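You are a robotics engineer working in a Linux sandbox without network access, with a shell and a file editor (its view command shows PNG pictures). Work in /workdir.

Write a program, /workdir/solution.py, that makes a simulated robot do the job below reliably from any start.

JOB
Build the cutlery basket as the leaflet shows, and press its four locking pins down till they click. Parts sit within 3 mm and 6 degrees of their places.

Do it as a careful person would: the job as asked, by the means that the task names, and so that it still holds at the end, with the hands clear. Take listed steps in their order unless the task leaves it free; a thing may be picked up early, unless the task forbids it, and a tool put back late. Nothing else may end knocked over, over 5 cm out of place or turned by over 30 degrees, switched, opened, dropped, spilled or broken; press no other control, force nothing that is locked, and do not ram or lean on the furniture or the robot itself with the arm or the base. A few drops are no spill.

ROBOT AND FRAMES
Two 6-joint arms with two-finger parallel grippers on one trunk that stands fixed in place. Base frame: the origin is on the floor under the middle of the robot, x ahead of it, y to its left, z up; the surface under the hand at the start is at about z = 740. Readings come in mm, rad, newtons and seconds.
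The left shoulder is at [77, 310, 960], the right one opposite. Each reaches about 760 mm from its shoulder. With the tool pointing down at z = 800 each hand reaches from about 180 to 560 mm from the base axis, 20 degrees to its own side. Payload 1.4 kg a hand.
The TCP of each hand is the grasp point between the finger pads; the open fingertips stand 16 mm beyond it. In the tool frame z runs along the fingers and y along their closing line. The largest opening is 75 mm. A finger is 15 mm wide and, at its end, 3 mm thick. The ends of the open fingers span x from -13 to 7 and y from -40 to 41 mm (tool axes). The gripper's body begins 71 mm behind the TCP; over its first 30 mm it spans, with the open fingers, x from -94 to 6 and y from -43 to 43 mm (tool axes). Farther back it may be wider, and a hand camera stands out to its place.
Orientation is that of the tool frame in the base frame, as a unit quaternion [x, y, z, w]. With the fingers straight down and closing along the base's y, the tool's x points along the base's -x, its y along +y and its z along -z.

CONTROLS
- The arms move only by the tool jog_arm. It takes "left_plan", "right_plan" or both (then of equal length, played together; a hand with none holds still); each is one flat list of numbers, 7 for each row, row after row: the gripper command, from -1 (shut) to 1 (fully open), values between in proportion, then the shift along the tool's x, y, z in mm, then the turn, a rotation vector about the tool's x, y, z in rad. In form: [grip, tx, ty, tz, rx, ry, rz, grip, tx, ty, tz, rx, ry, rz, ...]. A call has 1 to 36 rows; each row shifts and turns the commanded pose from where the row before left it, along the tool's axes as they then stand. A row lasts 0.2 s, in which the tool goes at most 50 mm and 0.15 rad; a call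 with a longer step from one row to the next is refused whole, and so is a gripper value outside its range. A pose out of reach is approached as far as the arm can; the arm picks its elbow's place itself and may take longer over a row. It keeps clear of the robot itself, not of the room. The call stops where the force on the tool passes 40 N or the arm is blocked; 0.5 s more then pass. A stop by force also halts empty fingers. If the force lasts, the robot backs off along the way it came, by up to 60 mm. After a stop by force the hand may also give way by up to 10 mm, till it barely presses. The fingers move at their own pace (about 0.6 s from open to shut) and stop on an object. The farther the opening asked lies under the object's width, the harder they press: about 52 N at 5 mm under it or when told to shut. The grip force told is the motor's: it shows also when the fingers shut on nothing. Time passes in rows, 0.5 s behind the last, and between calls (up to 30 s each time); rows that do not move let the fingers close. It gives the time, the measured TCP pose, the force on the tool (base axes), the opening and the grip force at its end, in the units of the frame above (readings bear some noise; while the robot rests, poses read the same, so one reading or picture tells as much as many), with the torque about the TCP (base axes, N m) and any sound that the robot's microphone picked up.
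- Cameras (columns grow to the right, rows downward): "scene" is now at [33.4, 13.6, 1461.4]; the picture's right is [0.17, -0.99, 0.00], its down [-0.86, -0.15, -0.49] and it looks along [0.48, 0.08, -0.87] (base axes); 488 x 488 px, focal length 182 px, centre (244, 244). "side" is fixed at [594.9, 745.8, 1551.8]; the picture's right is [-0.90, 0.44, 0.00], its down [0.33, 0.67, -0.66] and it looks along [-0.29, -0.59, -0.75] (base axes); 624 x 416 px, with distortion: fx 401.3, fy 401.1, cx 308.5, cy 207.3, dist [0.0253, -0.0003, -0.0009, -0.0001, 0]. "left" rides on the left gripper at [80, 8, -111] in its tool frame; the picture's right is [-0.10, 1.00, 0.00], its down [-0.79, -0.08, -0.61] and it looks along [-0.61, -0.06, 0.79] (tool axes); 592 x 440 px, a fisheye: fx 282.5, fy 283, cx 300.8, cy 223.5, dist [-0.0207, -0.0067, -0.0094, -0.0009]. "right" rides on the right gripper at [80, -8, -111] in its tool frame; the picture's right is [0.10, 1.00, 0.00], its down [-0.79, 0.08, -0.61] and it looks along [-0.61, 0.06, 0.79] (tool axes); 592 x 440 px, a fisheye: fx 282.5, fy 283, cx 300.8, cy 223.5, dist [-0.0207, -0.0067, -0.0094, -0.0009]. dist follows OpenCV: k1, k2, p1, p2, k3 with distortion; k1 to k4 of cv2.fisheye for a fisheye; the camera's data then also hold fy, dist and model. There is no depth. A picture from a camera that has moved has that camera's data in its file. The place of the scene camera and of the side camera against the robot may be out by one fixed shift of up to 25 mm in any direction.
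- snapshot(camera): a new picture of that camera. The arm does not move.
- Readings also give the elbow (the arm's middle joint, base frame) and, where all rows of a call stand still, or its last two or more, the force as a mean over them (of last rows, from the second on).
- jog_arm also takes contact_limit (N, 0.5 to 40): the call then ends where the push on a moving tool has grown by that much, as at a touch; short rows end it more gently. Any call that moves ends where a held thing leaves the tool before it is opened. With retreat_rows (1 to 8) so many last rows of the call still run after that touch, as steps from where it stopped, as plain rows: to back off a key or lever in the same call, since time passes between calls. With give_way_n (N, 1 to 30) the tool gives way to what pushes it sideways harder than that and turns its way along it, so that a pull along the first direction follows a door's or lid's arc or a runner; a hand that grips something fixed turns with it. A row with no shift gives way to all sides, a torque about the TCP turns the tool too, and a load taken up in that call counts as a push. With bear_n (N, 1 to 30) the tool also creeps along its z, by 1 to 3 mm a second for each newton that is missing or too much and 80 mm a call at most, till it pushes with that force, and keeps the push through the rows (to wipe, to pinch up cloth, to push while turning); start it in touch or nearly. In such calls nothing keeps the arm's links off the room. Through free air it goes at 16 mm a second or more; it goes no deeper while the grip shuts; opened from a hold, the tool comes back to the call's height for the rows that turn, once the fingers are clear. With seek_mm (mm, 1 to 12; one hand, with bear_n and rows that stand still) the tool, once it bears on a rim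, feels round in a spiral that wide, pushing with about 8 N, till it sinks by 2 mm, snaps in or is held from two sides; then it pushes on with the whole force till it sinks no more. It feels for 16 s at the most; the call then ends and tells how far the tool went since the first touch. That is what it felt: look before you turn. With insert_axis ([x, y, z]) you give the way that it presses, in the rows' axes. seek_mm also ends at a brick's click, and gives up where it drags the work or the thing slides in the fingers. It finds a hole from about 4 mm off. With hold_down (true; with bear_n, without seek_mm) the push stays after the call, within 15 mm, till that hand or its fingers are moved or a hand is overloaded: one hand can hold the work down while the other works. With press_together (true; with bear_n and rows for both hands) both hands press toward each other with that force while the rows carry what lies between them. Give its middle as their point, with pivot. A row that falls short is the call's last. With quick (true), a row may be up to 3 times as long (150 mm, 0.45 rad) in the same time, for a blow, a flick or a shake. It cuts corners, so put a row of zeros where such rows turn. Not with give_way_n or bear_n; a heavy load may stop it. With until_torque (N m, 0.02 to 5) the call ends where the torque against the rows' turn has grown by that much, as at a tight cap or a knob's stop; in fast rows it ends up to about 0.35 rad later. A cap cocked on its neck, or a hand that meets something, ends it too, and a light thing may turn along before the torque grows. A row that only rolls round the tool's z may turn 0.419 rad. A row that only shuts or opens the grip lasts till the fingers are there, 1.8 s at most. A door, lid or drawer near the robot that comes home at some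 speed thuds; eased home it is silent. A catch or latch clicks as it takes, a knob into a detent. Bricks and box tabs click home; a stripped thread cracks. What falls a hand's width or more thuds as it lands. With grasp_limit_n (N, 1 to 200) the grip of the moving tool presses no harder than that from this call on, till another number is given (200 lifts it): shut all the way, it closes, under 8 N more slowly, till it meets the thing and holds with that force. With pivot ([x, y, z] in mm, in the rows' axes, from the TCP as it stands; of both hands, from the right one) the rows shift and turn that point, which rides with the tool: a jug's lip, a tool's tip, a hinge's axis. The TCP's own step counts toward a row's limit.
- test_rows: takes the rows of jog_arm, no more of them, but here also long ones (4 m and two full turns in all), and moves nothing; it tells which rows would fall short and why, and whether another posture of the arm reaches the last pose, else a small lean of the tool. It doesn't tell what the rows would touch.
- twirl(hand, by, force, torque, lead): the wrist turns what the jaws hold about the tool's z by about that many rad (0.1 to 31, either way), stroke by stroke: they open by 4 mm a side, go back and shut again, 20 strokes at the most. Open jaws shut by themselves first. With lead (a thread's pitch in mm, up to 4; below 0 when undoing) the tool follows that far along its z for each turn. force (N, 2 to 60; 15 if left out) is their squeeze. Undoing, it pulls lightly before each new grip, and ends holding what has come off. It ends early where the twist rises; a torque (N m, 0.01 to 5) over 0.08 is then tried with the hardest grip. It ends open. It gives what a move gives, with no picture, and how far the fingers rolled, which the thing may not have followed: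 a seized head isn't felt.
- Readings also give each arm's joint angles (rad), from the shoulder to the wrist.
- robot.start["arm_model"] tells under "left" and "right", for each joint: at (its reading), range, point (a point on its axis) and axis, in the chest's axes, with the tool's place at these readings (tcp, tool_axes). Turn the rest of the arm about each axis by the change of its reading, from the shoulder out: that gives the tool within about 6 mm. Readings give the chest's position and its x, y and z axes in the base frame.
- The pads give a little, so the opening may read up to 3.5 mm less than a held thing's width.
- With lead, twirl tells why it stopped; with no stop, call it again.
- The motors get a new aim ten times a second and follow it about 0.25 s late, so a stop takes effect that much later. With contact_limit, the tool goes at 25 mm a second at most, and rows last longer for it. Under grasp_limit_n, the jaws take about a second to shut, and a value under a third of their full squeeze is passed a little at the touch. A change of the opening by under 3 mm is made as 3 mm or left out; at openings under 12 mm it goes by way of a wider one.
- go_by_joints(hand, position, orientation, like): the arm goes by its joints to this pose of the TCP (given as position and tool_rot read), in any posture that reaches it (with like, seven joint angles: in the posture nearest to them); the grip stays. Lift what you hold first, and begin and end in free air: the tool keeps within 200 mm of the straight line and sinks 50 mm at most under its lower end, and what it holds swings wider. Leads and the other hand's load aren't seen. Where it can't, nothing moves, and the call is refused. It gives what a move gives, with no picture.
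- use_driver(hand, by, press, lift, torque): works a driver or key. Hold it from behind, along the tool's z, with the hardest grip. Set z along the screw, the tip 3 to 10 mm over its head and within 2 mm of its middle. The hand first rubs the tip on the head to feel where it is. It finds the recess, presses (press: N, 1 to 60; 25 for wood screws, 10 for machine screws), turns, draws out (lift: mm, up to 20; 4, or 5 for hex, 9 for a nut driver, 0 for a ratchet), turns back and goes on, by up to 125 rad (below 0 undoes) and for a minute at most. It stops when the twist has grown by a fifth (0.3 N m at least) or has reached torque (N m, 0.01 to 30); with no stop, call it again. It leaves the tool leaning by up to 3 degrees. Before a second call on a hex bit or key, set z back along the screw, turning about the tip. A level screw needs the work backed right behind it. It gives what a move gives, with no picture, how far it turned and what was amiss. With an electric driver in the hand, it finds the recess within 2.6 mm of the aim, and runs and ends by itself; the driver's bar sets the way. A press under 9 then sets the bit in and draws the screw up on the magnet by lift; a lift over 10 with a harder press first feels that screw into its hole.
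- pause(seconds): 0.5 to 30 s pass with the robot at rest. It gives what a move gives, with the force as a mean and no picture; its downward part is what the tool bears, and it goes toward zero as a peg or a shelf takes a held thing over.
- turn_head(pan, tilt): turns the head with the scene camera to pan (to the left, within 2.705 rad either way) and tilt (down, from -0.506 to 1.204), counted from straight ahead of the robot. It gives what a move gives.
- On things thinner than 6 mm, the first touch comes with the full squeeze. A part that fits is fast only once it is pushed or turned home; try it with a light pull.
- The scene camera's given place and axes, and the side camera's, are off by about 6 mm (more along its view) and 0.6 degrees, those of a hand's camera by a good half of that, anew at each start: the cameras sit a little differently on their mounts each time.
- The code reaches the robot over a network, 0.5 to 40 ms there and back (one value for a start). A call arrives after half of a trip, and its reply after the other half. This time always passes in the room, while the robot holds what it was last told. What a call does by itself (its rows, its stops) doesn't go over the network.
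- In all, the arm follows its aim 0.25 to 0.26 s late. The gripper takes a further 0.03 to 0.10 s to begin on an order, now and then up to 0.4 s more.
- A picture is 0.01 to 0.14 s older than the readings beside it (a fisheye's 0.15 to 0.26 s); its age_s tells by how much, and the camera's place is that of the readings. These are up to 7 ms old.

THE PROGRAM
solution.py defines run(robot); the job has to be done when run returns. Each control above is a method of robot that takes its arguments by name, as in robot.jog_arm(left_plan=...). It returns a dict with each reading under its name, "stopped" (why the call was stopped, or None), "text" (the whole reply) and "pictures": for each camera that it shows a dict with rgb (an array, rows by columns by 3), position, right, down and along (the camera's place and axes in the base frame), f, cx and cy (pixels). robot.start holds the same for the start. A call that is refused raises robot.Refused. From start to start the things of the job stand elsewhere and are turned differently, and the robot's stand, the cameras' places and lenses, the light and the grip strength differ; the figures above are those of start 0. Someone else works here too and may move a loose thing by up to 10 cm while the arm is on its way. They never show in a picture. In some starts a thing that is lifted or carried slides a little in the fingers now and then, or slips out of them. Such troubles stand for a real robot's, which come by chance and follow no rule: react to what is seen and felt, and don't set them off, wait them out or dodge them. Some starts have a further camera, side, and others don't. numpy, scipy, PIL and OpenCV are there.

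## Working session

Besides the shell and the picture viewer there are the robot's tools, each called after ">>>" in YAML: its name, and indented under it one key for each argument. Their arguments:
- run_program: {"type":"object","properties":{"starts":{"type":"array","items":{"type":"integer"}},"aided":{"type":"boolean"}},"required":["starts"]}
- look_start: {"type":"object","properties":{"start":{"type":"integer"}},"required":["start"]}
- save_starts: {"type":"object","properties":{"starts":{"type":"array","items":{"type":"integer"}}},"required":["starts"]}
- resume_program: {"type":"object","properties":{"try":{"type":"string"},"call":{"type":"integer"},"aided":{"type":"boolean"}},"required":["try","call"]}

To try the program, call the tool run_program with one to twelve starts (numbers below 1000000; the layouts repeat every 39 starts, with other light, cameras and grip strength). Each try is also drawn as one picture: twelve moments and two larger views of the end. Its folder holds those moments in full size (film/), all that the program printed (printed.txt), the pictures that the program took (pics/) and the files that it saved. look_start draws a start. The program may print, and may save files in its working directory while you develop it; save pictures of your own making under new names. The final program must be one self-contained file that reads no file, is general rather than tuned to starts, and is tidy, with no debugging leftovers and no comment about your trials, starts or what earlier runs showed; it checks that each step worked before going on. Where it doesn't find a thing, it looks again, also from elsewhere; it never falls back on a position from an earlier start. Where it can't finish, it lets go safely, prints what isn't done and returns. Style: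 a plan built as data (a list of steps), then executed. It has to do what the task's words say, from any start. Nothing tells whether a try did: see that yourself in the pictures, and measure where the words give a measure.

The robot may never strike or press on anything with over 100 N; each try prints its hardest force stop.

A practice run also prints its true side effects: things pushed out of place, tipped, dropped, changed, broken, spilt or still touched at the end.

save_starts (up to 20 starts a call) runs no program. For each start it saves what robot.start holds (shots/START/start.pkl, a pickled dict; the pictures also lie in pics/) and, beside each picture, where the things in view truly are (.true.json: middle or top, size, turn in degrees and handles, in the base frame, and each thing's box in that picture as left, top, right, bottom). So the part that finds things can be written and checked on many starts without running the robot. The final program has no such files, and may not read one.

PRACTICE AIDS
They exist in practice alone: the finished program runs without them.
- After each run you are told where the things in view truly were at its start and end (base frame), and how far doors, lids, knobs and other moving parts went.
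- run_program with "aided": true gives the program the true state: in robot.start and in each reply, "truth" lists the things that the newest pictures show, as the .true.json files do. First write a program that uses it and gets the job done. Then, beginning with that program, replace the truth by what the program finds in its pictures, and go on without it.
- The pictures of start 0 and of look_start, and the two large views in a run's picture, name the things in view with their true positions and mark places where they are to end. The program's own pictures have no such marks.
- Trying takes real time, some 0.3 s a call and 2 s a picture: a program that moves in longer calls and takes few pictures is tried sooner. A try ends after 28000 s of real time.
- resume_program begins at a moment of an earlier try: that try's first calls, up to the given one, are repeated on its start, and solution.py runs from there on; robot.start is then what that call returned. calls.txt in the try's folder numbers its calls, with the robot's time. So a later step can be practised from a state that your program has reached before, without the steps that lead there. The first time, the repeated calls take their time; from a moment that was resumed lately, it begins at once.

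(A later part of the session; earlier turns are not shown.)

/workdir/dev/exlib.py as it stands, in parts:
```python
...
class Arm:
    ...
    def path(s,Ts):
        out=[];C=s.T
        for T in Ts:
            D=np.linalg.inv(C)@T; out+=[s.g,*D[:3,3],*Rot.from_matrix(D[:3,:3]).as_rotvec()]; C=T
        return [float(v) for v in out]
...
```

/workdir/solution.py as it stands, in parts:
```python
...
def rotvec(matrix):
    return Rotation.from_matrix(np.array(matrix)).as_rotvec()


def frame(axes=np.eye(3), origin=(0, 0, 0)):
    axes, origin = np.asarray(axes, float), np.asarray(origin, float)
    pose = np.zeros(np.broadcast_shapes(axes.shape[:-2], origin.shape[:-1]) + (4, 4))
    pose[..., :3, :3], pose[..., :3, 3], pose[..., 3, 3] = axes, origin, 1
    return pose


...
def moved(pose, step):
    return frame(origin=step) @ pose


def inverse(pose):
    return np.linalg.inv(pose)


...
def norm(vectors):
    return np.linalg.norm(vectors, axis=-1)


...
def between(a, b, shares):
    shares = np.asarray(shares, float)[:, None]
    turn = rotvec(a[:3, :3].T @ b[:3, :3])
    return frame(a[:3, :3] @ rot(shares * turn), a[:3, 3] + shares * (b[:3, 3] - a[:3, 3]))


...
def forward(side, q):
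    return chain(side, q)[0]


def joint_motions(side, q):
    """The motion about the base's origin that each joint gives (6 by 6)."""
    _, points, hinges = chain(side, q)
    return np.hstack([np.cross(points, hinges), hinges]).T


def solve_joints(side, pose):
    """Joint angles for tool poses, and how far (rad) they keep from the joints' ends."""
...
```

```bash
cd /workdir; cat src/b_models.py; cat dev/build.sh; cat dev/exlib.py; cat dev/ex2.py
```

```text
# ---------------------------------------------------------------- the things' shapes

BLUE, YELLOW, RED, WHITE, GREY, STEEL, DARK = range(7)

BASKET_HALF, BASKET_HIGH, WALL, FLOOR = np.array([140.0, 105.0]), 70.0, 5.5, 4.0
CORNERS = combos((-126, 126), (-91, 91))
LONG_SLOTS, SHORT_SLOTS = (-33.2, 33.2), (-67.25, 0.0, 67.25)
DIVIDER_HIGH, DIVIDER_THICK = 76.0, 4.0
RAIL_HIGH, RAIL_BAR = 14.0, 15.0
POST_LONG, POST_RADIUS, SPIGOT_RADIUS, BORE_RADIUS = 71.0, 11.5, 7.5, 4.5
POST_FOOT, POST_HEAD = 12.0, 13.0
PIN_LONG, PIN_RADIUS, HEAD_RADIUS, HEAD_HIGH = 98.0, 3.5, 12.0, 16.0
TRAY_HALF, TRAY_FLOOR, TRAY_RIM = np.array([170.0, 135.0]), 4.0, 11.0
RACK_HALF, RACK_HOLES = np.array([93.0, 18.0]), (-75.0, -25.0, 25.0, 75.0)
POST_RACK_Y, POST_RACK_HIGH, PIN_RACK_Y, PIN_RACK_HIGH = 27.5, 21.0, -27.5, 44.0
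CLIP_ROWS = (-90.0, -45.0, 0.0, 45.0, 90.0)
LEAFLET_WIDE, LEAFLET_HIGH, LEAFLET_LEAN = 420.0, 297.0, 35 * DEG


class Shape:
    """Boxes and upright cylinders that fill a thing, and points on its edges.

    An edge point holds its place, its tangent, the normals of the two faces that meet
    there, its colour, and whether it also shows where it is no outline (the first face
    is then the brighter one)."""

    def __init__(self, colour):
        self.colour = colour
        self.solids = np.zeros((0, 8))
        self.edges = np.zeros((0, 14))
        self.barrels = []

    def solid(self, low, high, round_=False, colour=None):
        low, high = np.minimum(low, high), np.maximum(low, high)
        row = [*(low + high) / 2, *(high - low) / 2, round_, self.colour if colour is None else colour]
        self.solids = np.vstack([self.solids, row])

    def _add(self, places, tangents, first, second, colour, crease):
        columns = np.broadcast_arrays(places, tangents, first, second)
        tags = np.tile([self.colour if colour is None else colour, crease], (len(places), 1))
        self.edges = np.vstack([self.edges, np.hstack([*columns, tags])])

    def line(self, a, b, first, second, step=5.0, colour=None, crease=False):
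        a, b = np.array(a, float), np.array(b, float)
        count = max(1, round(norm(b - a) / step))
        shares = (np.arange(count) + 0.5)[:, None] / count
        self._add(a + shares * (b - a), unit(b - a), first, second, colour, crease)

    def ring(self, centre, radius, first=Z, hole=False, count=16, colour=None, crease=False):
        angles = np.arange(count) * 2 * np.pi / count
        out = np.stack([np.cos(angles), np.sin(angles), 0 * angles], -1)
        self._add(centre + radius * out, np.cross(Z, out), first, -out if hole else out, colour, crease)

    def oblong(self, centre, half, first=Z, hole=False, cut=(5, 5), **look):
        for sign, (out, run, k) in itertools.product((-1, 1), ((X, Y, 0), (Y, X, 1))):
            middle, reach = centre + sign * half[k] * out, (half[1 - k] - cut[k]) * run
            self.line(middle - reach, middle + reach, first, out * (-sign if hole else sign), **look)

    def barrel(self, low, high, radius, xy=(0, 0), colour=None, step=4.0, fill=True):
        colour = self.colour if colour is None else colour
        count = max(1, round((high - low - 2) / step))
        heights = low + 1 + (np.arange(count) + 0.5) / count * (high - low - 2)
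        self.barrels += [(*xy, z, radius, colour) for z in heights]
        if fill:
            self.solid((xy[0] - radius, xy[1] - radius, low), (xy[0] + radius, xy[1] + radius, high), True, colour)

    def outline(self, eye):
        """The edge points that show from a place, each with the way out of its face."""
        place, tangent, first, second = (self.edges[:, i:i + 3] for i in (0, 3, 6, 9))
        sight = unit(eye - place)
        a, b = dot(first, sight), dot(second, sight)
        crease = self.edges[:, 13] > 0
        shows = np.where(crease, a > 0.12, (a * b < 0) | ((np.minimum(a, b) < 0.03) & (np.maximum(a, b) > 0)))
        out = np.where((a > b)[:, None] | crease[:, None], second, first)
        rows = np.hstack([place, tangent, out, self.edges[:, 12:13], (crease & (b > 0))[:, None]])[shows]
        if self.barrels:
            barrels = np.array(self.barrels)
            away = (eye - barrels[:, :3]) * [1, 1, 0]
            cos = np.minimum(barrels[:, 3] / (norm(away) + 1e-9), 1)[:, None]
            for sign in (-1, 1):
                out = cos * unit(away) + sign * np.sqrt(1 - cos ** 2) * np.cross(Z, unit(away))
                sides = np.hstack([barrels[:, :3] + barrels[:, 3:4] * out, Z + 0 * out, out, barrels[:, 4:], 0 * cos])
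                rows = np.vstack([rows, sides[cos[:, 0] < 0.9]])
        return rows


def frame_shape(high, wall):
    """What basket and rail share: four walls, and corner blocks with a hole in each."""
    shape = Shape(BLUE)
    x, y = BASKET_HALF
    for sign in (-1, 1):
        shape.solid((-112, sign * (y - wall), 0), (112, sign * y, high))
        shape.solid((sign * (x - wall), -77, 0), (sign * x, 77, high))
    shape.oblong(high * Z, BASKET_HALF, crease=True)
    shape.oblong(high * Z, BASKET_HALF - wall, hole=True, cut=(30 - wall, 30 - wall), crease=True)
    for corner in CORNERS:
        sx, sy = np.sign(corner)
        shape.solid((*corner - 14, 0), (*corner + 14, high))
        shape.ring((*corner, high), 8.0, hole=True, crease=True)
        shape.line((sx * 112, sy * 81, high), (sx * 112, sy * (y - wall - 1), high), Z, -sx * X, 4, crease=True)
        shape.line((sx * 116, sy * 77, high), (sx * (x - wall - 1), sy * 77, high), Z, -sy * Y, 4, crease=True)
    return shape


def basket_shape():
    shape = frame_shape(BASKET_HIGH, WALL)
    shape.solid((*-BASKET_HALF, 0), (*BASKET_HALF, FLOOR))
    shape.oblong(0 * Z, BASKET_HALF, -Z, step=10)
    for corner in CORNERS:
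        shape.barrel(0, BASKET_HIGH, 5, np.sign(corner) * (BASKET_HALF - 5), step=6, fill=False)
    return shape


def divider_shape(length, colour, notches):
    shape = Shape(colour)
    half, thick = length / 2, DIVIDER_THICK / 2
    shape.solid((-half, -thick, 0), (half, thick, DIVIDER_HIGH))
    ends = [-half, *(x + side * 5 for x in notches for side in (-1, 1)), half]
    for sign in (-1, 1):
        for a, b in zip(ends[::2], ends[1::2]):
            shape.line((a + 2, sign * thick, DIVIDER_HIGH), (b - 2, sign * thick, DIVIDER_HIGH), Z, sign * Y, 6)
        shape.line((-half + 4, sign * thick, 0), (half - 4, sign * thick, 0), -Z, sign * Y, 10)
        for end in (-1, 1):
            shape.line((end * half, sign * thick, 4), (end * half, sign * thick, DIVIDER_HIGH - 2), end * X, sign * Y, 4)
        shape.line((sign * half, -1.2, DIVIDER_HIGH), (sign * half, 1.2, DIVIDER_HIGH), Z, sign * X, 0.6)
    return shape


def post_shape():
    """The origin is at the middle."""
    shape = Shape(GREY)
    end = POST_LONG / 2
    shape.barrel(POST_FOOT - end, end - POST_HEAD, POST_RADIUS, step=3)
    for sign, spigot in ((-1, POST_FOOT), (1, POST_HEAD)):
        shape.barrel(*sorted((sign * (end - spigot), sign * (end - 2))), SPIGOT_RADIUS, step=2.5, fill=False)
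        shape.solid((-SPIGOT_RADIUS, -SPIGOT_RADIUS, 0), (SPIGOT_RADIUS, SPIGOT_RADIUS, sign * (end - 1)), True)
        shape.ring(sign * (end - spigot) * Z, POST_RADIUS, sign * Z, count=20)
        shape.ring(sign * (end - 1) * Z, SPIGOT_RADIUS - 0.6, sign * Z)
        shape.ring(sign * end * Z, BORE_RADIUS, sign * Z, hole=True, count=12, crease=True)
    return shape


def pin_shape():
    """The origin is at the tip."""
    shape = Shape(RED)
    neck = PIN_LONG - HEAD_HIGH
    shape.barrel(2, neck, PIN_RADIUS, colour=STEEL, step=3)
    shape.barrel(neck, PIN_LONG - 2, HEAD_RADIUS, step=2.5)
    shape.ring(neck * Z, HEAD_RADIUS, -Z, count=28)
    shape.ring((PIN_LONG - 2) * Z, HEAD_RADIUS, count=28)
    shape.ring(0.7 * Z, PIN_RADIUS - 0.7, -Z, count=12, colour=STEEL)
    return shape


def tray_shape(racks):
    shape = Shape(DARK)
    x, y = TRAY_HALF
    shape.solid((-x, -y, 0), (x, y, TRAY_FLOOR))
    for sign in (-1, 1):
        shape.solid((-x, sign * (y - 4), 0), (x, sign * y, TRAY_RIM))
        shape.solid((sign * (x - 4), -y, 0), (sign * x, y, TRAY_RIM))
    shape.oblong(TRAY_RIM * Z, TRAY_HALF, cut=(20, 20), step=12)
    for y, high, hole in racks:
        shape.solid((-RACK_HALF[0], y - RACK_HALF[1], 0), (RACK_HALF[0], y + RACK_HALF[1], high), colour=WHITE)
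        shape.oblong(np.array([0, y, high]), RACK_HALF, colour=WHITE, crease=True)
        for x in RACK_HOLES:
            shape.ring((x, y, high), hole, hole=True, count=12, colour=WHITE, crease=True)
    return shape


def leaflet_shape():
    """The origin is at the middle of the lower edge; z runs up the sheet, x into it."""
    shape = Shape(WHITE)
    half = LEAFLET_WIDE / 2
    shape.solid((0, -half, 0), (30, half, LEAFLET_HIGH))
    for z, out in ((0, -Z), (LEAFLET_HIGH, Z)):
        shape.line((0, -half, z), (0, half, z), -X, out, 8, crease=True)
    for sign in (-1, 1):
        shape.line((0, sign * half, 0), (0, sign * half, LEAFLET_HIGH), -X, sign * Y, 8, crease=True)
    return shape


SHAPES = {
    "basket": basket_shape(),
    "rail": frame_shape(RAIL_HIGH, RAIL_BAR),
    "long divider": divider_shape(266, YELLOW, SHORT_SLOTS),
    "short divider": divider_shape(196, WHITE, ()),
    "post": post_shape(),
    "pin": pin_shape(),
    "rail tray": tray_shape([(POST_RACK_Y, POST_RACK_HIGH, 8.5), (PIN_RACK_Y, PIN_RACK_HIGH, 4.5)]),
    "divider tray": tray_shape([]),
    "leaflet": leaflet_shape(),
}

# The right hand in tool axes.  A finger's y counts outward from its pad.
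CAMERA_MOUNT = frame(rot(rotvec([[0.0975, -0.787, -0.6092], [0.9952, 0.077, 0.0598], [0.0, -0.6121, 0.7908]])),
                     (80.2, -7.9, -111.1))
FINGER_BACK = {-1: [(3, 1, 16), (5, 6, -2), (-5, 22, -45), (-8, 24, -62)], 1: [(3, 1, 16), (5, 6, -2), (-5, 22, -45), (-8, 24, -62)]}
FINGER_PAD = {-1: [(0, 0, 16), (-50, 0, -45)], 1: [(0, 0, 16), (-50, 0, -45)]}


#!/bin/bash
cd /workdir; cat src/[a-z]_*.py > dev/sol.py; cp dev/sol.py solution.py; for f in "$@"; do cat $f >> solution.py; done
import pickle, os, time
LOG=[]
np.set_printoptions(precision=2,suppress=True,linewidth=200)
class Arm:
    def __init__(s,robot,name):
        s.r=robot; s.n=name; s.last=robot.start
        s.T=s.meas(); s.g=1.0
    def meas(s):
        return frame(Rot.from_quat(s.last[s.n+'_tool_rot']).as_matrix(),s.last[s.n+'_position'])
    def q(s): return np.delete(s.last[s.n+'_joint angles'],2)
    def ok(s,T):
        q=ik(s.n,T); return q is not None and (q>LO+.01).all() and (q<HI-.01).all() and q[2]>0.36
    def path(s,Ts):
        out=[];C=s.T
        for T in Ts:
            D=np.linalg.inv(C)@T; out+=[s.g,*D[:3,3],*Rot.from_matrix(D[:3,:3]).as_rotvec()]; C=T
        return [float(v) for v in out]
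    def go(s,T,tag='',step=40,hold=0,**k):
        d=T[:3,3]-s.T[:3,3]; rv=Rot.from_matrix(s.T[:3,:3].T@T[:3,:3]).as_rotvec()
        n=int(max(1,np.ceil(np.linalg.norm(d)/step),np.ceil(np.linalg.norm(rv)/.12)))
        Ts=[frame(s.T[:3,:3]@rot(rv*i/n),s.T[:3,3]+d*i/n) for i in range(1,n+1)]+[T]*hold
        if not all(s.ok(t) for t in Ts): print('UNREACHABLE',tag,T[:3,3],ik(s.n,T)); return False
        s.play(Ts,tag,**k); return True
    def play(s,Ts,tag='',**k):
        s.last=s.r.jog_arm(**{s.n+'_plan':s.path(Ts)},**k); s.T=Ts[-1]
        if tag: s.show(tag)
    def show(s,tag):
        m=s.meas()
        print(tag,s.n[0],s.last['t'],'cmd',s.T[:3,3],'err',m[:3,3]-s.T[:3,3],np.degrees(Rot.from_matrix(m[:3,:3]@s.T[:3,:3].T).as_rotvec()),'F',s.last[s.n+'_contact_force'],'dq',((s.q()-ik(s.n,s.T))*1000).round(),s.last['stopped'] or '')
    def snap(s,tag):
        s.last=s.r.pause(seconds=0.5)
        o=s.r.snapshot(camera=s.n); LOG.append((tag,s.n,o,s.last)); return o
def pose(p,yaw=0,pitch=0,roll=0):
    return frame((Rot.from_euler('z',yaw,degrees=True)*Rot.from_euler('y',-pitch,degrees=True)*Rot.from_euler('x',roll,degrees=True)).as_matrix()@np.diag([-1.,1,-1]),p)
def run(robot):
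    rng=np.random.default_rng(int(abs(robot.start['right_position'][1])*10))
    R=Arm(robot,'right'); L=Arm(robot,'left')
    tr={t['name']:np.array(t['centre']) for t in robot.start['truth']}
    for A,s in ((R,-1),(L,1)):
        if not A.go(pose([260,s*430,990],0,5)): print('no park')
    LOG.append(('scene','scene',robot.snapshot(camera='scene'),L.last))
    rail=tr['top rail']; bas=tr['cutlery basket']; div=tr['long divider']+[0,60,0]
    for A,s,tg in ((R,-1,[rail,rail+[60,130,0],rail+[-60,130,0],bas,rail+[150,80,0],rail+[130,0,0],rail+[0,100,0],bas,rail,rail+[100,150,0],bas]),(L,1,[div,div,bas,bas,div,bas])):
        for k,t in enumerate(tg):
            for it in range(3000):
                rad=np.degrees(np.arctan2(t[1]-s*300,t[0]-60))
                T=pose([0,0,0],rad+rng.uniform(-85,85),rng.uniform(-10,25+it/100),rng.uniform(-12,12))
                ray=T[:3,:3]@np.array([-.36,0,.93])
                cz=rng.uniform(990,1080); cam=np.array([t[0],t[1],760])-ray/-ray[2]*(cz-760)+np.r_[rng.normal(0,10+it/30,2),0]
                T[:3,3]=cam-T[:3,:3]@[80,0,-111]
                if T[2,3]<895 or T[0,3]>rail[0]+110 or s*T[1,3]<-130 or not A.ok(T) or np.hypot(*(cam[:2]-[60,s*300]))<170: continue
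                d=T[:3,3]-A.T[:3,3]; rv=Rot.from_matrix(A.T[:3,:3].T@T[:3,:3]).as_rotvec()
                if all(A.ok(frame(A.T[:3,:3]@rot(rv*u),A.T[:3,3]+d*u)) for u in np.linspace(0,1,30)): break
            else: continue
            A.g=[1,-1,-1,1,-.4,-1][k%6]
            A.go(T,hold=5); A.snap('v')
        A.g=1
        if not A.go(pose([260,s*430,990],0,5)): print('no park'); break
    for l in LOG:
        for p in l[2]['pictures'].values(): pass
    pickle.dump((LOG,robot.start['truth']),open('log.pkl','wb'))
```

View /workdir/start0/pics/000_side.png

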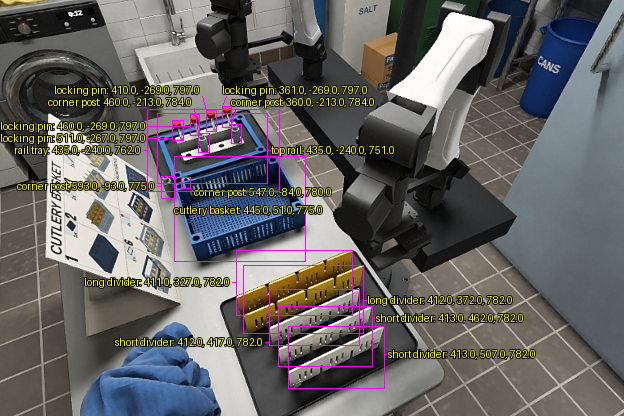

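```bash
cd /workdir; ls runs/005_start0 runs/005_start0/pics runs/003_start0/pics pics shots/0 shots/0/pics; cat dev/geo0.py; cat shots/0/pics/000_scene.true.json | head -c 3500; cat dev/mont.py
```

```text
pics:
a.png
b.png
scene.png
side0.png
side1.png

runs/003_start0/pics:
000_left.json
000_left.png
000_right.json
000_right.png
000_scene.json
000_scene.png
000_side.json
000_side.png
002_right.json
002_right.png
009_right.json
009_right.png
011_right.json
011_right.png
013_right.json
013_right.png
015_right.json
015_right.png
017_right.json
017_right.png
020_right.json
020_right.png
022_right.json
022_right.png
024_right.json
024_right.png
027_right.json
027_right.png
029_right.json
029_right.png
031_right.json
031_right.png
034_right.json
034_right.png
037_left.json
037_left.png
040_left.json
040_left.png
042_left.json
042_left.png
045_left.json
045_left.png
047_left.json
047_left.png

runs/005_start0:
calls.txt
film
film.png
pics
printed.txt
solution.py

runs/005_start0/pics:
000_left.json
000_left.png
000_right.json
000_right.png
000_scene.json
000_scene.png
000_side.json
000_side.png
004_right.json
004_right.png
007_right.json
007_right.png
011_right.json
011_right.png
014_right.json
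014_right.png
018_right.json
018_right.png
021_right.json
021_right.png
025_right.json
025_right.png
029_right.json
029_right.png
032_right.json
032_right.png
036_right.json
036_right.png
039_right.json
039_right.png
043_right.json
043_right.png
046_right.json
046_right.png
050_right.json
050_right.png
053_right.json
053_right.png
057_right.json
057_right.png
061_right.json
061_right.png
064_right.json
064_right.png
068_right.json
068_right.png
071_right.json
071_right.png

shots/0:
pics
start.pkl

shots/0/pics:
000_left.json
000_left.png
000_left.true.json
000_right.json
000_right.png
000_right.true.json
000_scene.json
000_scene.png
000_scene.true.json
000_side.json
000_side.png
000_side.true.json
import sys,json,glob,cv2,numpy as np
sys.path.insert(0,'/workdir/dev')
from kin import *
from mont import mont
from scipy.optimize import least_squares
from scipy.ndimage import map_coordinates
np.set_printoptions(precision=2,suppress=True,linewidth=200)
def load(f):
    j=json.load(open(f[:-4]+'.json')); j['bgr']=cv2.imread(f)
    R=np.column_stack([j['right'],j['down'],j['along']]); u,_,v=np.linalg.svd(R); j['T']=frame(u@v,j['position']); return j
def proj(j,T,P):
    Q=(P-T[:3,3])@T[:3,:3]; r=np.hypot(Q[...,0],Q[...,1])+1e-9; th=np.arctan2(r,Q[...,2]); k=j['dist']; t2=th*th
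    d=th*(1+t2*(k[0]+t2*(k[1]+t2*(k[2]+t2*k[3]))))/r
    return np.stack([j['cx']+j['f']*Q[...,0]*d,j['cy']+j['fy']*Q[...,1]*d],-1),th
def nudge(T,x):
    return frame(rot(np.array(x[3:])/200)@T[:3,:3],T[:3,3]+x[:3])
def seg(a,b,step=3):
    a,b=np.array(a,float),np.array(b,float); n=max(1,int(np.linalg.norm(b-a)/step)); s=(np.arange(n)+.5)/n
    return a+np.outer(s,b-a),np.tile((b-a)/np.linalg.norm(b-a),(n,1))
def rect(hx,hy,z,cut=6):
    o=[]
    for (a,b) in [((hx,-hy+cut),(hx,hy-cut)),((hx-cut,hy),(-hx+cut,hy)),((-hx,hy-cut),(-hx,-hy+cut)),((-hx+cut,-hy),(hx-cut,-hy))]:
        o.append(seg((*a,z),(*b,z)))
    return np.vstack([a for a,b in o]),np.vstack([b for a,b in o])
def circ(c,r,n=24):
    a=np.arange(n)*2*np.pi/n
    return np.array(c)+r*np.stack([np.cos(a),np.sin(a),0*a],1),np.stack([-np.sin(a),np.cos(a),0*a],1)
def samp(img,uv):
    return cv2.remap(img,uv[...,0].astype('f4'),uv[...,1].astype('f4'),cv2.INTER_CUBIC)
def grip_mask(j):
    g=j['bgr'].max(2)<75; m=np.zeros(g.shape,np.uint8)
    cv2.fillPoly(m,[np.array([[232,180],[238,310],[362,310],[366,192],[385,195],[470,305],[425,400],[380,440],[200,440],[115,320],[160,240]])],1)
    yy,xx=np.mgrid[:440,:592]
    return (m>0)|(np.hypot(xx-j['cx'],yy-j['cy'])>282)
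def fit(j,T,P,D,radii=(14,8,4,2,2),sign=None):
    img=cv2.GaussianBlur(j['bgr'].astype('f4'),(0,0),.7); bad=grip_mask(j); b=img[...,0]; 
    out=np.cross(D,[0,0,1.])
    for r in radii:
        uv,th=proj(j,T,P); t=proj(j,T,P+D*.5)[0]-uv; t/=np.linalg.norm(t,axis=1)[:,None]; n=np.stack([t[:,1],-t[:,0]],1)
        n*=np.sign(((proj(j,T,P+out*.5)[0]-uv)*n).sum(1))[:,None]
        ok=(th<1.1)&(uv[:,0]>3)&(uv[:,0]<588)&(uv[:,1]>3)&(uv[:,1]<436); ok[ok]=~bad[uv[ok,1].astype(int),uv[ok,0].astype(int)]
        s=np.arange(-r-2,r+2.01,.25); pr=samp(img,uv[:,None]+n[:,None]*s[None,:,None])
        ins,ous=pr[:,:-12],pr[:,12:]
        if sign is not None: ins,ous=np.where(sign[:,None,None]>0,ins,ous),np.where(sign[:,None,None]>0,ous,ins)
        g=(pr[:,8:-4]-pr[:,4:-8]); sc=np.linalg.norm(g,axis=2)*((ins[...,0]-ins[...,2])-(ous[...,0]-ous[...,2])>10)
        k=sc.argmax(1); off=s[6:-6][k]; ok&=sc.max(1)>8
        tgt=uv+n*off[:,None]
        f=lambda x:np.r_[((proj(j,nudge(T,x),P[ok])[0]-tgt[ok])*n[ok]).sum(1),x*.01]
        res=least_squares(f,np.zeros(6),loss='cauchy',f_scale=max(.3,r/5)); T=nudge(T,res.x)
    e=res.fun[:-6]
    return T,ok.sum(),(abs(e)<.5).mean()
def ortho(j,T,o,u,v,w,h,s=4):
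    a,b=np.meshgrid((np.arange(int(w*s))+.5)/s,(np.arange(int(h*s))+.5)/s)
    P=np.array(o,float)+a[...,None]*np.array(u)+b[...,None]*np.array(v); uv,th=proj(j,T,P); im=samp(j['bgr'],uv)
    m=samp((~grip_mask(j)).astype('f4'),uv)>.9
    return im,m&(th<1.1)
def place(x,y,z,yaw): return frame(rot([0,0,np.radians(yaw)]),[x,y,z])
if __name__=='__main__':
    F=sorted(glob.glob('/workdir/runs/005_start0/pics/*right.png'))
    B=place(445,51,740,177); ims=[];Ts={}
    P,D=rect(140,105,70); sign=np.ones(len(P))
    H=[circ((a*125,b*90,70),8.5) for a in(-1,1) for b in (-1,1)]
    for f in F[1:10]:
        j=load(f); T=np.linalg.inv(B)@j['T']
        c=T[:3,3]; out=np.cross(D,[0,0,1.]); near=((c-P)*out).sum(1)>0
        Q=P.copy(); Q[near,2]=0
        T1,n,q=fit(j,T,Q,D,radii=(24,24,16,12,8,4,2,2)); E=B@T1@np.linalg.inv(j['T'])
        print(f[-13:],n,round(q,2),(B@T1-j['T'])[:3,3],np.degrees(Rot.from_matrix(E[:3,:3]).as_rotvec()))
        im,m=ortho(j,T1,(-150,115,70),(1,0,0),(0,-1,0),300,230,2); ims.append(im); Ts[f]=T1
    mont(ims,3,'/workdir/pics/a.png')
    import pickle; pickle.dump(Ts,open('/workdir/dev/Ts.pkl','wb'))
{"time_s": 0.0, "things": [{"name": "cutlery basket", "centre": [445.0, 51.0, 775.0], "size": [280.0, 210.0, 70.0], "yaw": 177.0, "tilt": 0, "foot_top_z": [740.0, 810.0], "box": [219, 202, 282, 273]}, {"name": "long divider", "centre": [412.0, 372.0, 782.0], "size": [266.0, 4.0, 76.0], "yaw": -1.0, "tilt": 0, "foot_top_z": [744.0, 820.0], "box": [162, 201, 191, 261]}, {"name": "long divider", "centre": [411.0, 327.0, 782.0], "size": [266.0, 4.0, 76.0], "yaw": -1.0, "tilt": 0, "foot_top_z": [744.0, 820.0], "box": [174, 202, 200, 263]}, {"name": "short divider", "centre": [413.0, 507.0, 782.0], "size": [196.0, 4.0, 76.0], "yaw": -1.0, "tilt": 0, "foot_top_z":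 [744.0, 820.0], "box": [134, 202, 160, 248]}, {"name": "short divider", "centre": [413.0, 462.0, 782.0], "size": [196.0, 4.0, 76.0], "yaw": -1.0, "tilt": 0, "foot_top_z": [744.0, 820.0], "box": [144, 204, 170, 250]}, {"name": "short divider", "centre": [412.0, 417.0, 782.0], "size": [196.0, 4.0, 76.0], "yaw": -1.0, "tilt": 0, "foot_top_z": [744.0, 820.0], "box": [155, 205, 178, 251]}, {"name": "top rail", "centre": [435.0, -240.0, 751.0], "size": [280.0, 210.0, 14.0], "yaw": 0.0, "tilt": 0, "foot_top_z": [744.0, 758.0], "box": [293, 223, 349, 287]}, {"name": "corner post", "centre": [360.0, -213.0, 784.0], "size": [23.0, 23.0, 71.0], "yaw": -90.0, "tilt": 0, "foot_top_z": [749.0, 820.0], "box": [311, 259, 318, 267]}, {"name": "corner post", "centre": [547.0, -84.0, 780.0], "size": [23.0, 23.0, 71.0], "yaw": 150.0, "tilt": 36, "foot_top_z": [741.0, 818.0]}, {"name": "corner post", "centre": [460.0, -213.0, 784.0], "size": [23.0, 23.0, 71.0], "yaw": -90.0, "tilt": 0, "foot_top_z": [749.0, 820.0]}, {"name": "corner post", "centre": [593.0, -93.0, 775.0], "size": [23.0, 23.0, 71.0], "yaw": -141.0, "tilt": 0, "foot_top_z": [740.0, 811.0]}, {"name": "locking pin", "centre": [361.0, -269.0, 797.0], "size": [24.0, 24.0, 98.0], "yaw": -90.0, "tilt": 2, "foot_top_z": [747.0, 847.0], "box": [329, 255, 341, 266]}, {"name": "locking pin", "centre": [410.0, -269.0, 797.0], "size": [24.0, 24.0, 98.0], "yaw": -90.0, "tilt": 2, "foot_top_z": [748.0, 846.0], "box": [328, 244, 340, 255]}, {"name": "locking pin", "centre": [460.0, -269.0, 797.0], "size": [24.0, 24.0, 98.0], "yaw": -90.0, "tilt": 2, "foot_top_z": [748.0, 846.0]}, {"name": "locking pin", "centre": [511.0, -267.0, 797.0], "size": [24.0, 24.0, 98.0], "yaw": -90.0, "tilt": 2, "foot_top_z": [748.0, 846.0]}, {"name": "rail tray",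 "centre": [435.0, -240.0, 762.0], "size": [270.0, 340.0, 44.0], "yaw": -90.0, "tilt": 0, "foot_top_z": [740.0, 784.0], "box": [285, 219, 356, 296]}]}import cv2,numpy as np,sys
def mont(ims,cols,out,scale=1,labels=None):
    ims=[cv2.imread(i) if isinstance(i,str) else i for i in ims]
    if scale!=1: ims=[cv2.resize(i,None,fx=scale,fy=scale,interpolation=cv2.INTER_CUBIC if scale>1 else cv2.INTER_AREA) for i in ims]
    h=max(i.shape[0] for i in ims); w=max(i.shape[1] for i in ims); rows=(len(ims)+cols-1)//cols
    o=np.zeros((h*rows,w*cols,3),np.uint8)
    for k,i in enumerate(ims):
        if i.ndim==2: i=cv2.cvtColor(i,cv2.COLOR_GRAY2BGR)
        y,x=k//cols*h,k%cols*w
        o[y:y+i.shape[0],x:x+i.shape[1]]=i
        if labels: cv2.putText(o,str(labels[k]),(x+3,y+14),0,0.5,(0,255,255),1)
    cv2.imwrite(out,o)
if __name__=='__main__':
    mont(sys.argv[4:],int(sys.argv[2]),sys.argv[1],float(sys.argv[3]),[a.split('/')[-1][:-4] for a in sys.argv[4:]])
```

```bash
cd /workdir; python3 dev/mont.py pics/a.png 3 1 runs/005_start0/pics/0{29,39,46,53,61,71}_right.png; cat runs/005_start0/printed.txt | head -60 | cut -c1-220
```

```text
right hand would fall short: row 2 (row 2: joint 4 at its end (1 is at the shoulder); short by 300.0 mm and 0.0 rad; no clear posture reaches the last pose from here)
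b r 1.6 cmd [400. -20. 900.] err [-8.1 -4.9  1.5] [-0.01  1.5  -2.42] F [-0.3, -1.5, 0.0] dq [ -5. -21.  29.  14. -10.  39.] 
b r 3.8 cmd [380. -30. 850.] err [ 2.8 -2.   4.4] [ 0.03 -0.98 -2.08] F [-1.7, -2.4, -1.2] dq [ -7. -15.   6.  -6.   9.  30.] 
b r 5.8 cmd [400.  20. 850.] err [-3.7 -9.9  6.8] [-1.35  0.6   0.63] F [-1.6, -1.0, -0.9] dq [ -6. -24.  16.  32.   7. -18.] 
b r 8.0 cmd [460.  60. 860.] err [-9.7 -6.1  3.9] [-1.32  1.01 -0.4 ] F [-2.5, -1.9, 0.6] dq [  7. -26.  23.  32.  12.  11.] 
UNREACHABLE b [500.  40. 860.] None
UNREACHABLE b [500. -20. 860.] None
b r 11.2 cmd [440. -10. 845.] err [-0.8  5.3  3.9] [ 1.86 -0.41 -2.11] F [-2.8, -2.4, -1.7] dq [ -0. -21.  18. -26. -19.  38.] 
b r 13.4 cmd [440.  60. 845.] err [ -1.1 -15.  -14. ] [-3.82  1.25 -0.11] F [3.1, 2.4, -0.8] dq [ -8.  33. -14.  46.  32. -16.] 
b r 16.2 cmd [400. -50. 840.] err [-4.7 -2.4 -7.1] [-0.32  2.43 -2.52] F [0.9, 1.2, -0.3] dq [ -8.  29. -23.  29. -25.  35.] 
b r 22.6 cmd [380. -20. 840.] err [-6.2  0.1 -7.9] [-0.68  1.65  3.02] F [1.3, 1.6, -0.2] dq [  6.  29. -13.  14.  -5. -44.] 
b r 25.0 cmd [430. -50. 840.] err [-6.1  0.4 -5.3] [-0.11  0.64  1.6 ] F [-1.5, -1.6, -0.5] dq [  6.   1.  21. -13.  -4. -22.] 
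p r 29.4 cmd [ 550. -100.  860.] err [-7.6  0.4  6. ] [-0.29  0.72 -2.5 ] F [-4.3, -1.7, 0.0] dq [  7. -24.  18.  20.  16.  49.] 
p r 31.6 cmd [ 590. -110.  850.] err [-6.8 -1.8  5.4] [-0.76  0.74 -2.83] F [-2.6, -1.3, -0.3] dq [  7. -30.  33.   7.  31.  48.] 
r r 34.6 cmd [ 450. -180.  900.] err [ 6.   5.7 -8.3] [ 0.69 -0.57  2.29] F [2.6, 0.5, 0.1] dq [  9.  26. -12. -26. -11. -31.] 
r r 36.6 cmd [ 430. -240.  880.] err [-7.   4.7 -4.8] [-0.11  2.64 -1.37] F [1.6, -0.7, 0.5] dq [ 10.  24. -11.  32.  -5.  34.] 
r r 38.6 cmd [ 380. -220.  880.] err [-10.8  -0.8  -1.1] [0.13 3.58 1.16] F [0.3, 0.3, 0.2] dq [ -1.  18. -15.  59. -19. -18.] 
r r 42.6 cmd [ 430. -240.  890.] err [-2.5  0.1  1.5] [-0.81 -0.97  2.82] F [-1.9, 0.4, -0.9] dq [  8. -18.  18. -16.  14. -40.] 
r r 44.8 cmd [ 430. -260.  890.] err [ 0.6  6.4 -3. ] [2.62 0.65 0.8 ] F [-0.6, 0.6, 0.0] dq [ -4.  10.  -6.  -6. -47. -20.] 
r r 48.8 cmd [ 430. -240.  890.] err [ 1.  -2.3  2.9] [-0.57 -1.26 -2.86] F [-1.6, -0.5, -0.5] dq [ -6. -21.  19. -17.  14.  44.] 
r r 52.8 cmd [ 430. -240.  890.] err [-3.7 -2.4 -5. ] [-0.78  1.29 -2.75] F [2.1, 1.0, -0.3] dq [-3. 21. -7. 13.  5. 45.] 
r r 55.2 cmd [ 430. -240.  890.] err [-3.5 -4.7 -5.3] [-2.68  2.17 -0.97] F [1.7, 0.7, -0.2] dq [  9.  24. -18.  28.  46.  24.] 
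r r 57.2 cmd [ 430. -200.  890.] err [-3.4 -7.6 -6.6] [-2.28  1.66  0.25] F [1.5, -0.3, -0.2] dq [ -3.  21. -16.  37.  36. -15.] 
a r 60.8 cmd [ 400. -100.  900.] err [2.  2.1 2.4] [ 1.64 -1.41  2.6 ] F [-2.1, -1.2, 0.0] dq [ -3. -24.  25. -38. -23. -45.] 
pause r 62.3 cmd [ 400. -100.  900.] err [-1.8 -0.9  2.4] [ 0.71 -0.37  0.41] F [-1.7, -1.4, 0.1] dq [ -1. -22.  21. -13.  -8.  -8.] 
pause r 63.8 cmd [ 400. -100.  900.] err [-1.7 -0.8  2.5] [ 0.72 -0.48  0.52] F [-1.2, -0.9, -0.8] dq [ -1. -22.  21. -13.  -8.  -8.] 
pause r 65.3 cmd [ 400. -100.  900.] err [-1.6 -0.7  2.5] [ 0.72 -0.48  0.52] F [-2.3, -1.3, -0.1] dq [ -1. -20.  20. -13.  -8.  -8.] 
s0 r 66.1 cmd [ 402. -100.  900.] err [-2.   0.2  2.9] [ 0.73 -0.48  0.41] F [-1.9, -1.5, -0.7] dq [  1. -22.  19. -13.  -8.  -5.] 
s0 r 66.8 cmd [ 404. -100.  900.] err [-2.2  1.   2.7] [ 0.73 -0.48  0.41] F [-2.3, -1.0, 0.6] dq [  4. -21.  22. -15.  -7.  -3.] 
s0 r 67.5 cmd [ 406. -100.  900.] err [-2.7  1.2  2.4] [ 0.73 -0.48  0.41] F [-1.8, -0.8, -0.6] dq [  4. -23.  23. -14.  -7.  -0.] 
s0 r 68.3 cmd [ 408. -100.  900.] err [-3.1  1.7  2.1] [ 0.74 -0.48  0.3 ] F [-1.7, -1.1, 0.4] dq [  4. -23.  25. -15.  -7.  -0.] 
s0 r 69.0 cmd [ 410. -100.  900.] err [-3.6  1.9  2.7] [ 0.75 -0.48  0.18] F [-1.2, -1.4, -0.8] dq [  5. -23.  26. -15.  -6.   2.] 
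s0 r 69.7 cmd [ 408. -100.  900.] err [-1.   2.5  2.6] [ 0.74 -0.48  0.3 ] F [-1.6, -0.8, -0.1] dq [  4. -14.   9. -10.  -7.  -0.] 
s0 r 70.5 cmd [ 406. -100.  900.] err [0.7 2.9 2.7] [ 0.74 -0.48  0.3 ] F [0.2, 0.1, 0.9] dq [ 2. -7.  0. -6. -7. -2.] 
s0 r 71.2 cmd [ 404. -100.  900.] err [2.3 3.3 2.7] [ 0.73 -0.48  0.41] F [0.2, 0.3, 0.5] dq [  2.  -0. -10.  -3.  -7.  -3.] 
s0 r 71.9 cmd [ 402. -100.  900.] err [1.3 2.1 0.1] [0.4  0.04 0.51] F [1.2, 0.2, -0.1] dq [  1.   4. -10.  -0.  -8.  -5.] 
s0 r 72.6 cmd [ 400. -100.  900.] err [ 1.4  1.3 -1.8] [0.23 0.37 0.49] F [1.2, 0.9, -0.4] dq [ -1.  11. -12.   3.  -8.  -8.] 
s0 r 73.4 cmd [ 398. -100.  900.] err [ 2.1  0.8 -2.8] [0.08 0.57 0.37] F [1.5, 0.5, -0.8] dq [ -4.  18. -16.   6.  -9.  -8.] 
s0 r 74.1 cmd [ 396. -100.  900.] err [ 0.2  0.  -5.6] [-0.26  1.21  0.36] F [2.6, 0.4, 0.7] dq [ -3.  25. -14.  10.  -9.  -7.] 
s0 r 74.8 cmd [ 394. -100.  900.] err [ 0.2 -0.9 -7.4] [-0.43  1.54  0.33] F [1.4, 1.3, 0.0] dq [ -4.  30. -16.  13. -10. -10.] 
s0 r 75.5 cmd [ 396. -100.  900.] err [-1.6 -0.8 -7. ] [-0.41  1.42  0.33] F [3.1, 0.8, -0.2] dq [-1. 22. -6.  8. -9. -7.] 
s0 r 76.3 cmd [ 398. -100.  900.] err [-3.6 -0.9 -7. ] [-0.41  1.42  0.33] F [0.4, -0.1, 0.2] dq [-1. 17.  4.  4. -9. -5.] 
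s0 r 77.0 cmd [ 400. -100.  900.] err [-5.4 -1.1 -7. ] [-0.41  1.42  0.33] F [0.7, -0.3, -1.2] dq [ 2. 10. 14.  3. -8. -3.] 
s1 r 77.7 cmd [400. -98. 900.] err [-5.5 -2.7 -6.9] [-0.41  1.42  0.33] F [-0.7, -1.7, -0.4] dq [-1.  6. 20.  1. -9. -7.] 
s1 r 78.5 cmd [400. -96. 900.] err [-3.8 -3.4 -5.2] [-0.24  1.1   0.36] F [-0.8, -0.2, 0.1] dq [ -5.   2.  19.  -1. -10. -11.] 
s1 r 79.2 cmd [400. -94. 900.] err [-2.9 -3.2 -3.7] [-0.07  0.78  0.36] F [-1.4, -0.8, -0.3] dq [ -6.  -2.  19.  -4.  -8. -10.] 
s1 r 79.9 cmd [400. -92. 900.] err [-2.2 -2.5 -2.3] [0.1  0.46 0.36] F [-2.0, -1.0, -0.3] dq [ -6.  -6.  19.  -6.  -9. -10.] 
s1 r 80.7 cmd [400. -90. 900.] err [-1.  -2.5 -0.4] [0.4  0.17 0.27] F [-1.1, -0.2, -0.6] dq [ -7. -10.  18.  -8.  -8. -11.] 
s1 r 81.4 cmd [400. -92. 900.] err [-1.4  0.  -0.4] [0.42 0.05 0.27] F [-1.2, -1.1, -0.1] dq [-1. -6. 10. -6. -7. -5.] 
s1 r 82.1 cmd [400. -94. 900.] err [-1.2  1.7 -0.4] [0.42 0.05 0.27] F [-0.6, -0.8, -0.2] dq [ 3. -2.  5. -4. -6. -1.] 
s1 r 82.8 cmd [400. -96. 900.] err [-0.5  2.8 -0.4] [0.43 0.06 0.15] F [-0.3, 0.0, -0.4] dq [ 4.  2. -1. -1. -6.  3.] 
s1 r 83.6 cmd [400. -98. 900.] err [-0.2  4.2 -0.2] [0.44 0.06 0.04] F [1.5, 0.4, 0.1] dq [ 6.  6. -7.  1. -5.  7.] 
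s1 r 84.3 cmd [ 400. -100.  900.] err [-0.1  5.9 -0.2] [0.44 0.06 0.04] F [0.4, 0.9, 1.0] dq [ 11.  10. -13.   3.  -4.   9.] 
s1 r 85.0 cmd [ 400. -102.  900.] err [-1.6  5.1 -2.6] [0.13 0.47 0.03] F [2.1, 1.6, 1.1] dq [ 11.  14. -11.   3.  -4.  11.] 
s1 r 85.8 cmd [ 400. -104.  900.] err [-1.1  4.5 -3.1] [-0.02  0.67  0.02] F [1.2, 0.8, 0.8] dq [  8.  18. -13.   7.  -3.  10.] 
s1 r 86.5 cmd [ 400. -106.  900.] err [-2.   4.6 -4.5] [-0.18  0.88  0.11] F [1.1, 2.2, 0.6] dq [ 11.  20. -14.   7.  -2.  10.] 
s1 r 87.2 cmd [ 400. -104.  900.] err [-2.5  2.2 -5. ] [-0.2   1.    0.11] F [0.6, 0.1, -0.3] dq [ 7. 16. -5.  5. -3.  4.] 
s1 r 87.9 cmd [ 400. -102.  900.] err [-2.7  0.8 -5. ] [-0.21  0.99  0.24] F [1.1, 0.4, -0.9] dq [ 4. 12.  1.  3. -4.  2.] 
s1 r 88.7 cmd [ 400. -100.  900.] err [-3.3 -0.4 -5.1] [-0.22  0.98  0.35] F [-0.5, -0.6, -0.2] dq [ 2.  8.  7.  3. -4. -3.] 
s2 r 89.4 cmd [ 400. -100.  902.] err [-3.5 -0.1 -7. ] [-0.22  0.98  0.35] F [-0.8, -0.3, -1.3] dq [ 2. 10. 12. -4. -4. -3.] 
```

View /workdir/pics/a.png

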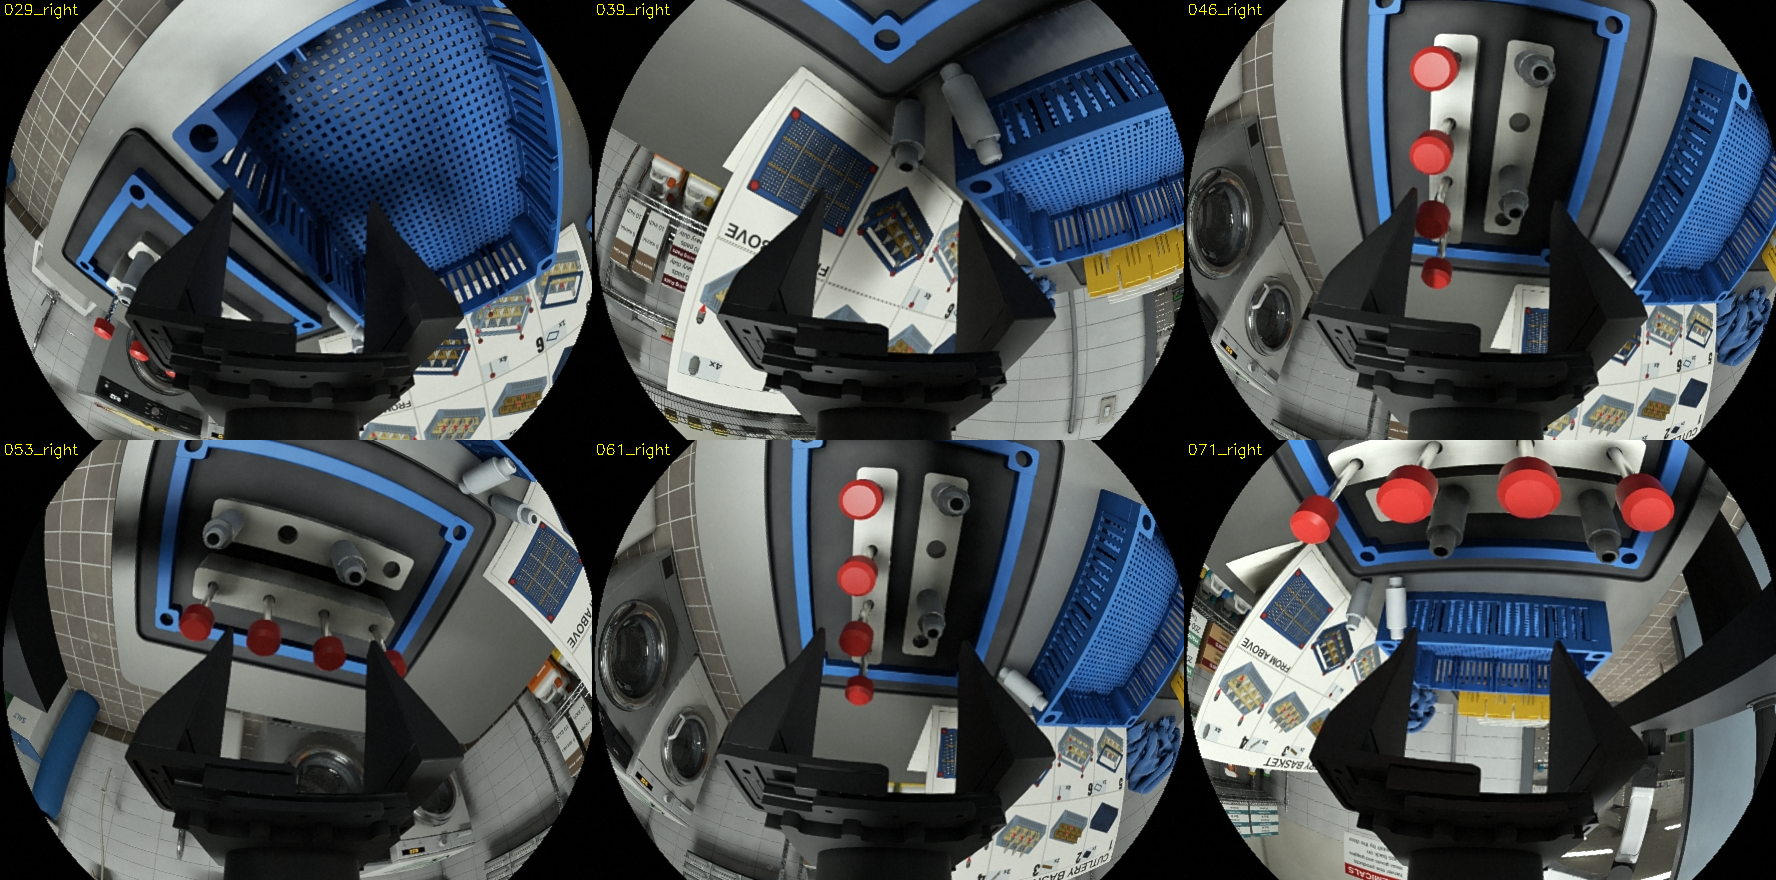

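```bash
cd /workdir; cat > dev/ex3.py <<'EOF'
import pickle
np.set_printoptions(precision=1,suppress=True,linewidth=200)
STIFF=np.array([80,80,80,10,10,10.])*1000
FRICTION=np.array([.008,.023,.020,.012,.012,.010])
LOG=[]
class Arm:
    def __init__(s,robot,side):
        s.robot,s.side,s.grip=robot,side,1.0
        s.take(robot.start); s.aim=s.q.copy(); s.lag=np.array([-FRICTION,FRICTION])
    def take(s,r):
        s.r=r; T=forward(s.side,np.delete(r[s.side+'_joint angles'],2)); T[:3,3]=r[s.side+'_position']; s.q=solve_joints(s.side,T)[0]
    def play(s,aims,tag='',**k):
        rows=[];last=s.aim
        for a in aims:
            A,B=forward(s.side,last),forward(s.side,a)
            n=int(max(1,np.ceil(norm(A[:3,3]-B[:3,3])/42),np.ceil(norm(rotvec(A[:3,:3].T@B[:3,:3]))/.125)))
            for i in range(1,n+1):
                B=forward(s.side,last+(a-last)*i/n); D=inverse(A)@B; A=B
                rows.append([s.grip,*D[:3,3],*rotvec(D[:3,:3])])
            last=a
        for i in range(0,len(rows),36):
            s.take(s.robot.jog_arm(**{s.side+'_plan':np.ravel(rows[i:i+36]).tolist()},**k))
            if s.r['stopped']: print('STOP',s.r['text'])
        s.aim=last.copy(); LOG.append((tag,s.side,s.aim,s.q,s.r['t'],s.r[s.side+'_contact_force'],s.r[s.side+'_ft_torque']))
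    def follow(s,path,hold=2,extra=0,tag=''):
        lead=s.aim-s.q; last=s.q; aims=[]
        for q in path:
            d=q-last; want=np.where(d>0,s.lag[1],s.lag[0]); w=np.clip(abs(d)/.001-.5,0,1)
            lead=lead+(want-lead)*w; aims.append(q+lead+extra); last=q
        before=s.q if len(path)<2 else path[-2]; q0=s.q
        s.play(aims+aims[-1:]*hold,tag)
        obs=s.aim-s.q-extra
        for j in range(6):
            if abs(d[j])>.0015:
                k=int(d[j]>0); s.lag[k,j]+=.8*(obs[j]-s.lag[k,j])
        s.lag[1]=np.clip(s.lag[1],-.01,.06); s.lag[0]=np.clip(s.lag[0],-.06,.01)
    def err(s,q):
        return forward(s.side,s.q)[:3,3]-forward(s.side,q)[:3,3]
    def line(s,T,step=20):
        A=forward(s.side,s.q); n=int(max(1,np.ceil(norm(A[:3,3]-T[:3,3])/step),np.ceil(norm(rotvec(A[:3,:3].T@T[:3,:3]))/.1)))
        q,m=solve_joints(s.side,between(A,T,np.arange(1,n+1)/n)); assert m.min()>.02,m
        return list(q)
    def settle(s,T,tag,hold=2,step=20):
        q=solve_joints(s.side,T)[0]
        for it in range(4):
            s.follow(s.line(T,step),hold,tag=tag); e=s.err(q)
            print(tag,it,s.r['t'],'e',e,'dq',(s.q-q)*1000,'lag',(s.aim-s.q)*1000)
            if norm(e)<.6 and abs(s.q-q).max()<.005: break
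def pose(p,yaw=0,pitch=0,roll=0):
    return frame((Rotation.from_euler('z',yaw,degrees=True)*Rotation.from_euler('y',-pitch,degrees=True)*Rotation.from_euler('x',roll,degrees=True)).as_matrix()@np.diag([-1.,1,-1]),p)
def run(robot):
    rng=np.random.default_rng(0)
    R=Arm(robot,'right')
    tr={t['name']:t for t in robot.start['truth']}
    P=np.array([400,-100,900.])
    for k in range(8):
        R.settle(pose(P+rng.normal(0,[1,2,4,20][k%4],3),20,15),'s%d'%k,hold=[1,3][k//4])
    R.take(robot.pause(seconds=3)); print('after pause',(R.aim-R.q)*1000)
    R.settle(pose(P,20,15),'up')
    for k in range(4):
        T=pose(P-[0,0,8*(k+1)],20,15); R.follow(R.line(T,4),1); print('down',R.err(solve_joints('right',T)[0]),(R.aim-R.q)*1000)
    # press on the table between the trays in front of the basket
    R.grip=-1
    R.settle(pose([290,-60,900],30,0),'over'); R.settle(pose([290,-60,765],30,0),'near')
    T=pose([290,-60,745],30,0); R.follow(R.line(T,4),2); print('touch',R.r['right_position'],R.r['right_contact_force'])
    q=R.q.copy(); M=joint_motions('right',q); p=forward('right',q)[:3,3]; base=R.aim.copy()
    for F in ([0,0,-5],[0,0,-10],[0,0,-20],[4,0,-20],[-4,0,-20],[0,4,-20],[0,-4,-20],[0,0,-28],[0,0,-5]):
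        tau=M.T@np.r_[F,np.cross(p,F)]; a=q+tau/STIFF
        R.play([R.aim+(a-R.aim)*i/4 for i in range(1,5)]+[a]*5,'press'); print('press',F,R.r['right_position'],R.r['right_contact_force'],R.r['right_ft_torque'],(R.aim-R.q)*1000,(R.q-q)*1000)
    R.settle(pose([290,-60,880],30,0),'off'); R.grip=.3
    b=tr['cutlery basket']; c=np.array(b['centre'])
    g=np.array([c[0],c[1]-0,0])+[-138,0,0]
    R.settle(pose([g[0],g[1]+7,880],90,0),'b'); R.settle(pose([g[0],g[1]+7,798],90,0),'b')
    R.grip=-1; R.play([R.aim]*5); print(R.r['text'])
    robot.snapshot(camera='right')
    R.settle(pose([g[0],g[1]+7,803],90,0),'lift')
    R.settle(pose([g[0]-60,g[1]+7,803],90,0),'drag',step=10)
    R.settle(pose([g[0]-40,g[1]-70,803],125,0),'turn',step=10)
    print([t for t in robot.snapshot(camera='right')['truth'] if 'basket' in t['name']])
    R.grip=.3; R.play([R.aim]*5); T=forward('right',R.q); R.settle(moved(T,[0,0,100]),'up')
    pickle.dump(LOG,open('log.pkl','wb'))
EOF
dev/build.sh dev/ex3.py; python3 - <<'EOF'
exec(open('/workdir/solution.py').read())
for T in (pose([290,-60,745],30,0),pose([307,58,880],90,0),pose([267,-19,803],125,0),pose([400,-100,900],20,15)): print(solve_joints('right',T))
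EOF
```

```text
(array([0.8, 0.7, 1.9, 0.6, 1.6, 0.3]), np.float64(0.969216584354202))
(array([ 1. ,  0.9,  1. ,  1.3,  1.6, -0.6]), np.float64(0.2540282182376803))
(array([ 1.1,  0.5,  1.9,  0.7,  1.6, -1.1]), np.float64(0.8049750417305255))
(array([0.5, 0.4, 1.6, 0.8, 1.6, 0.2]), np.float64(0.6902232152681598))
```

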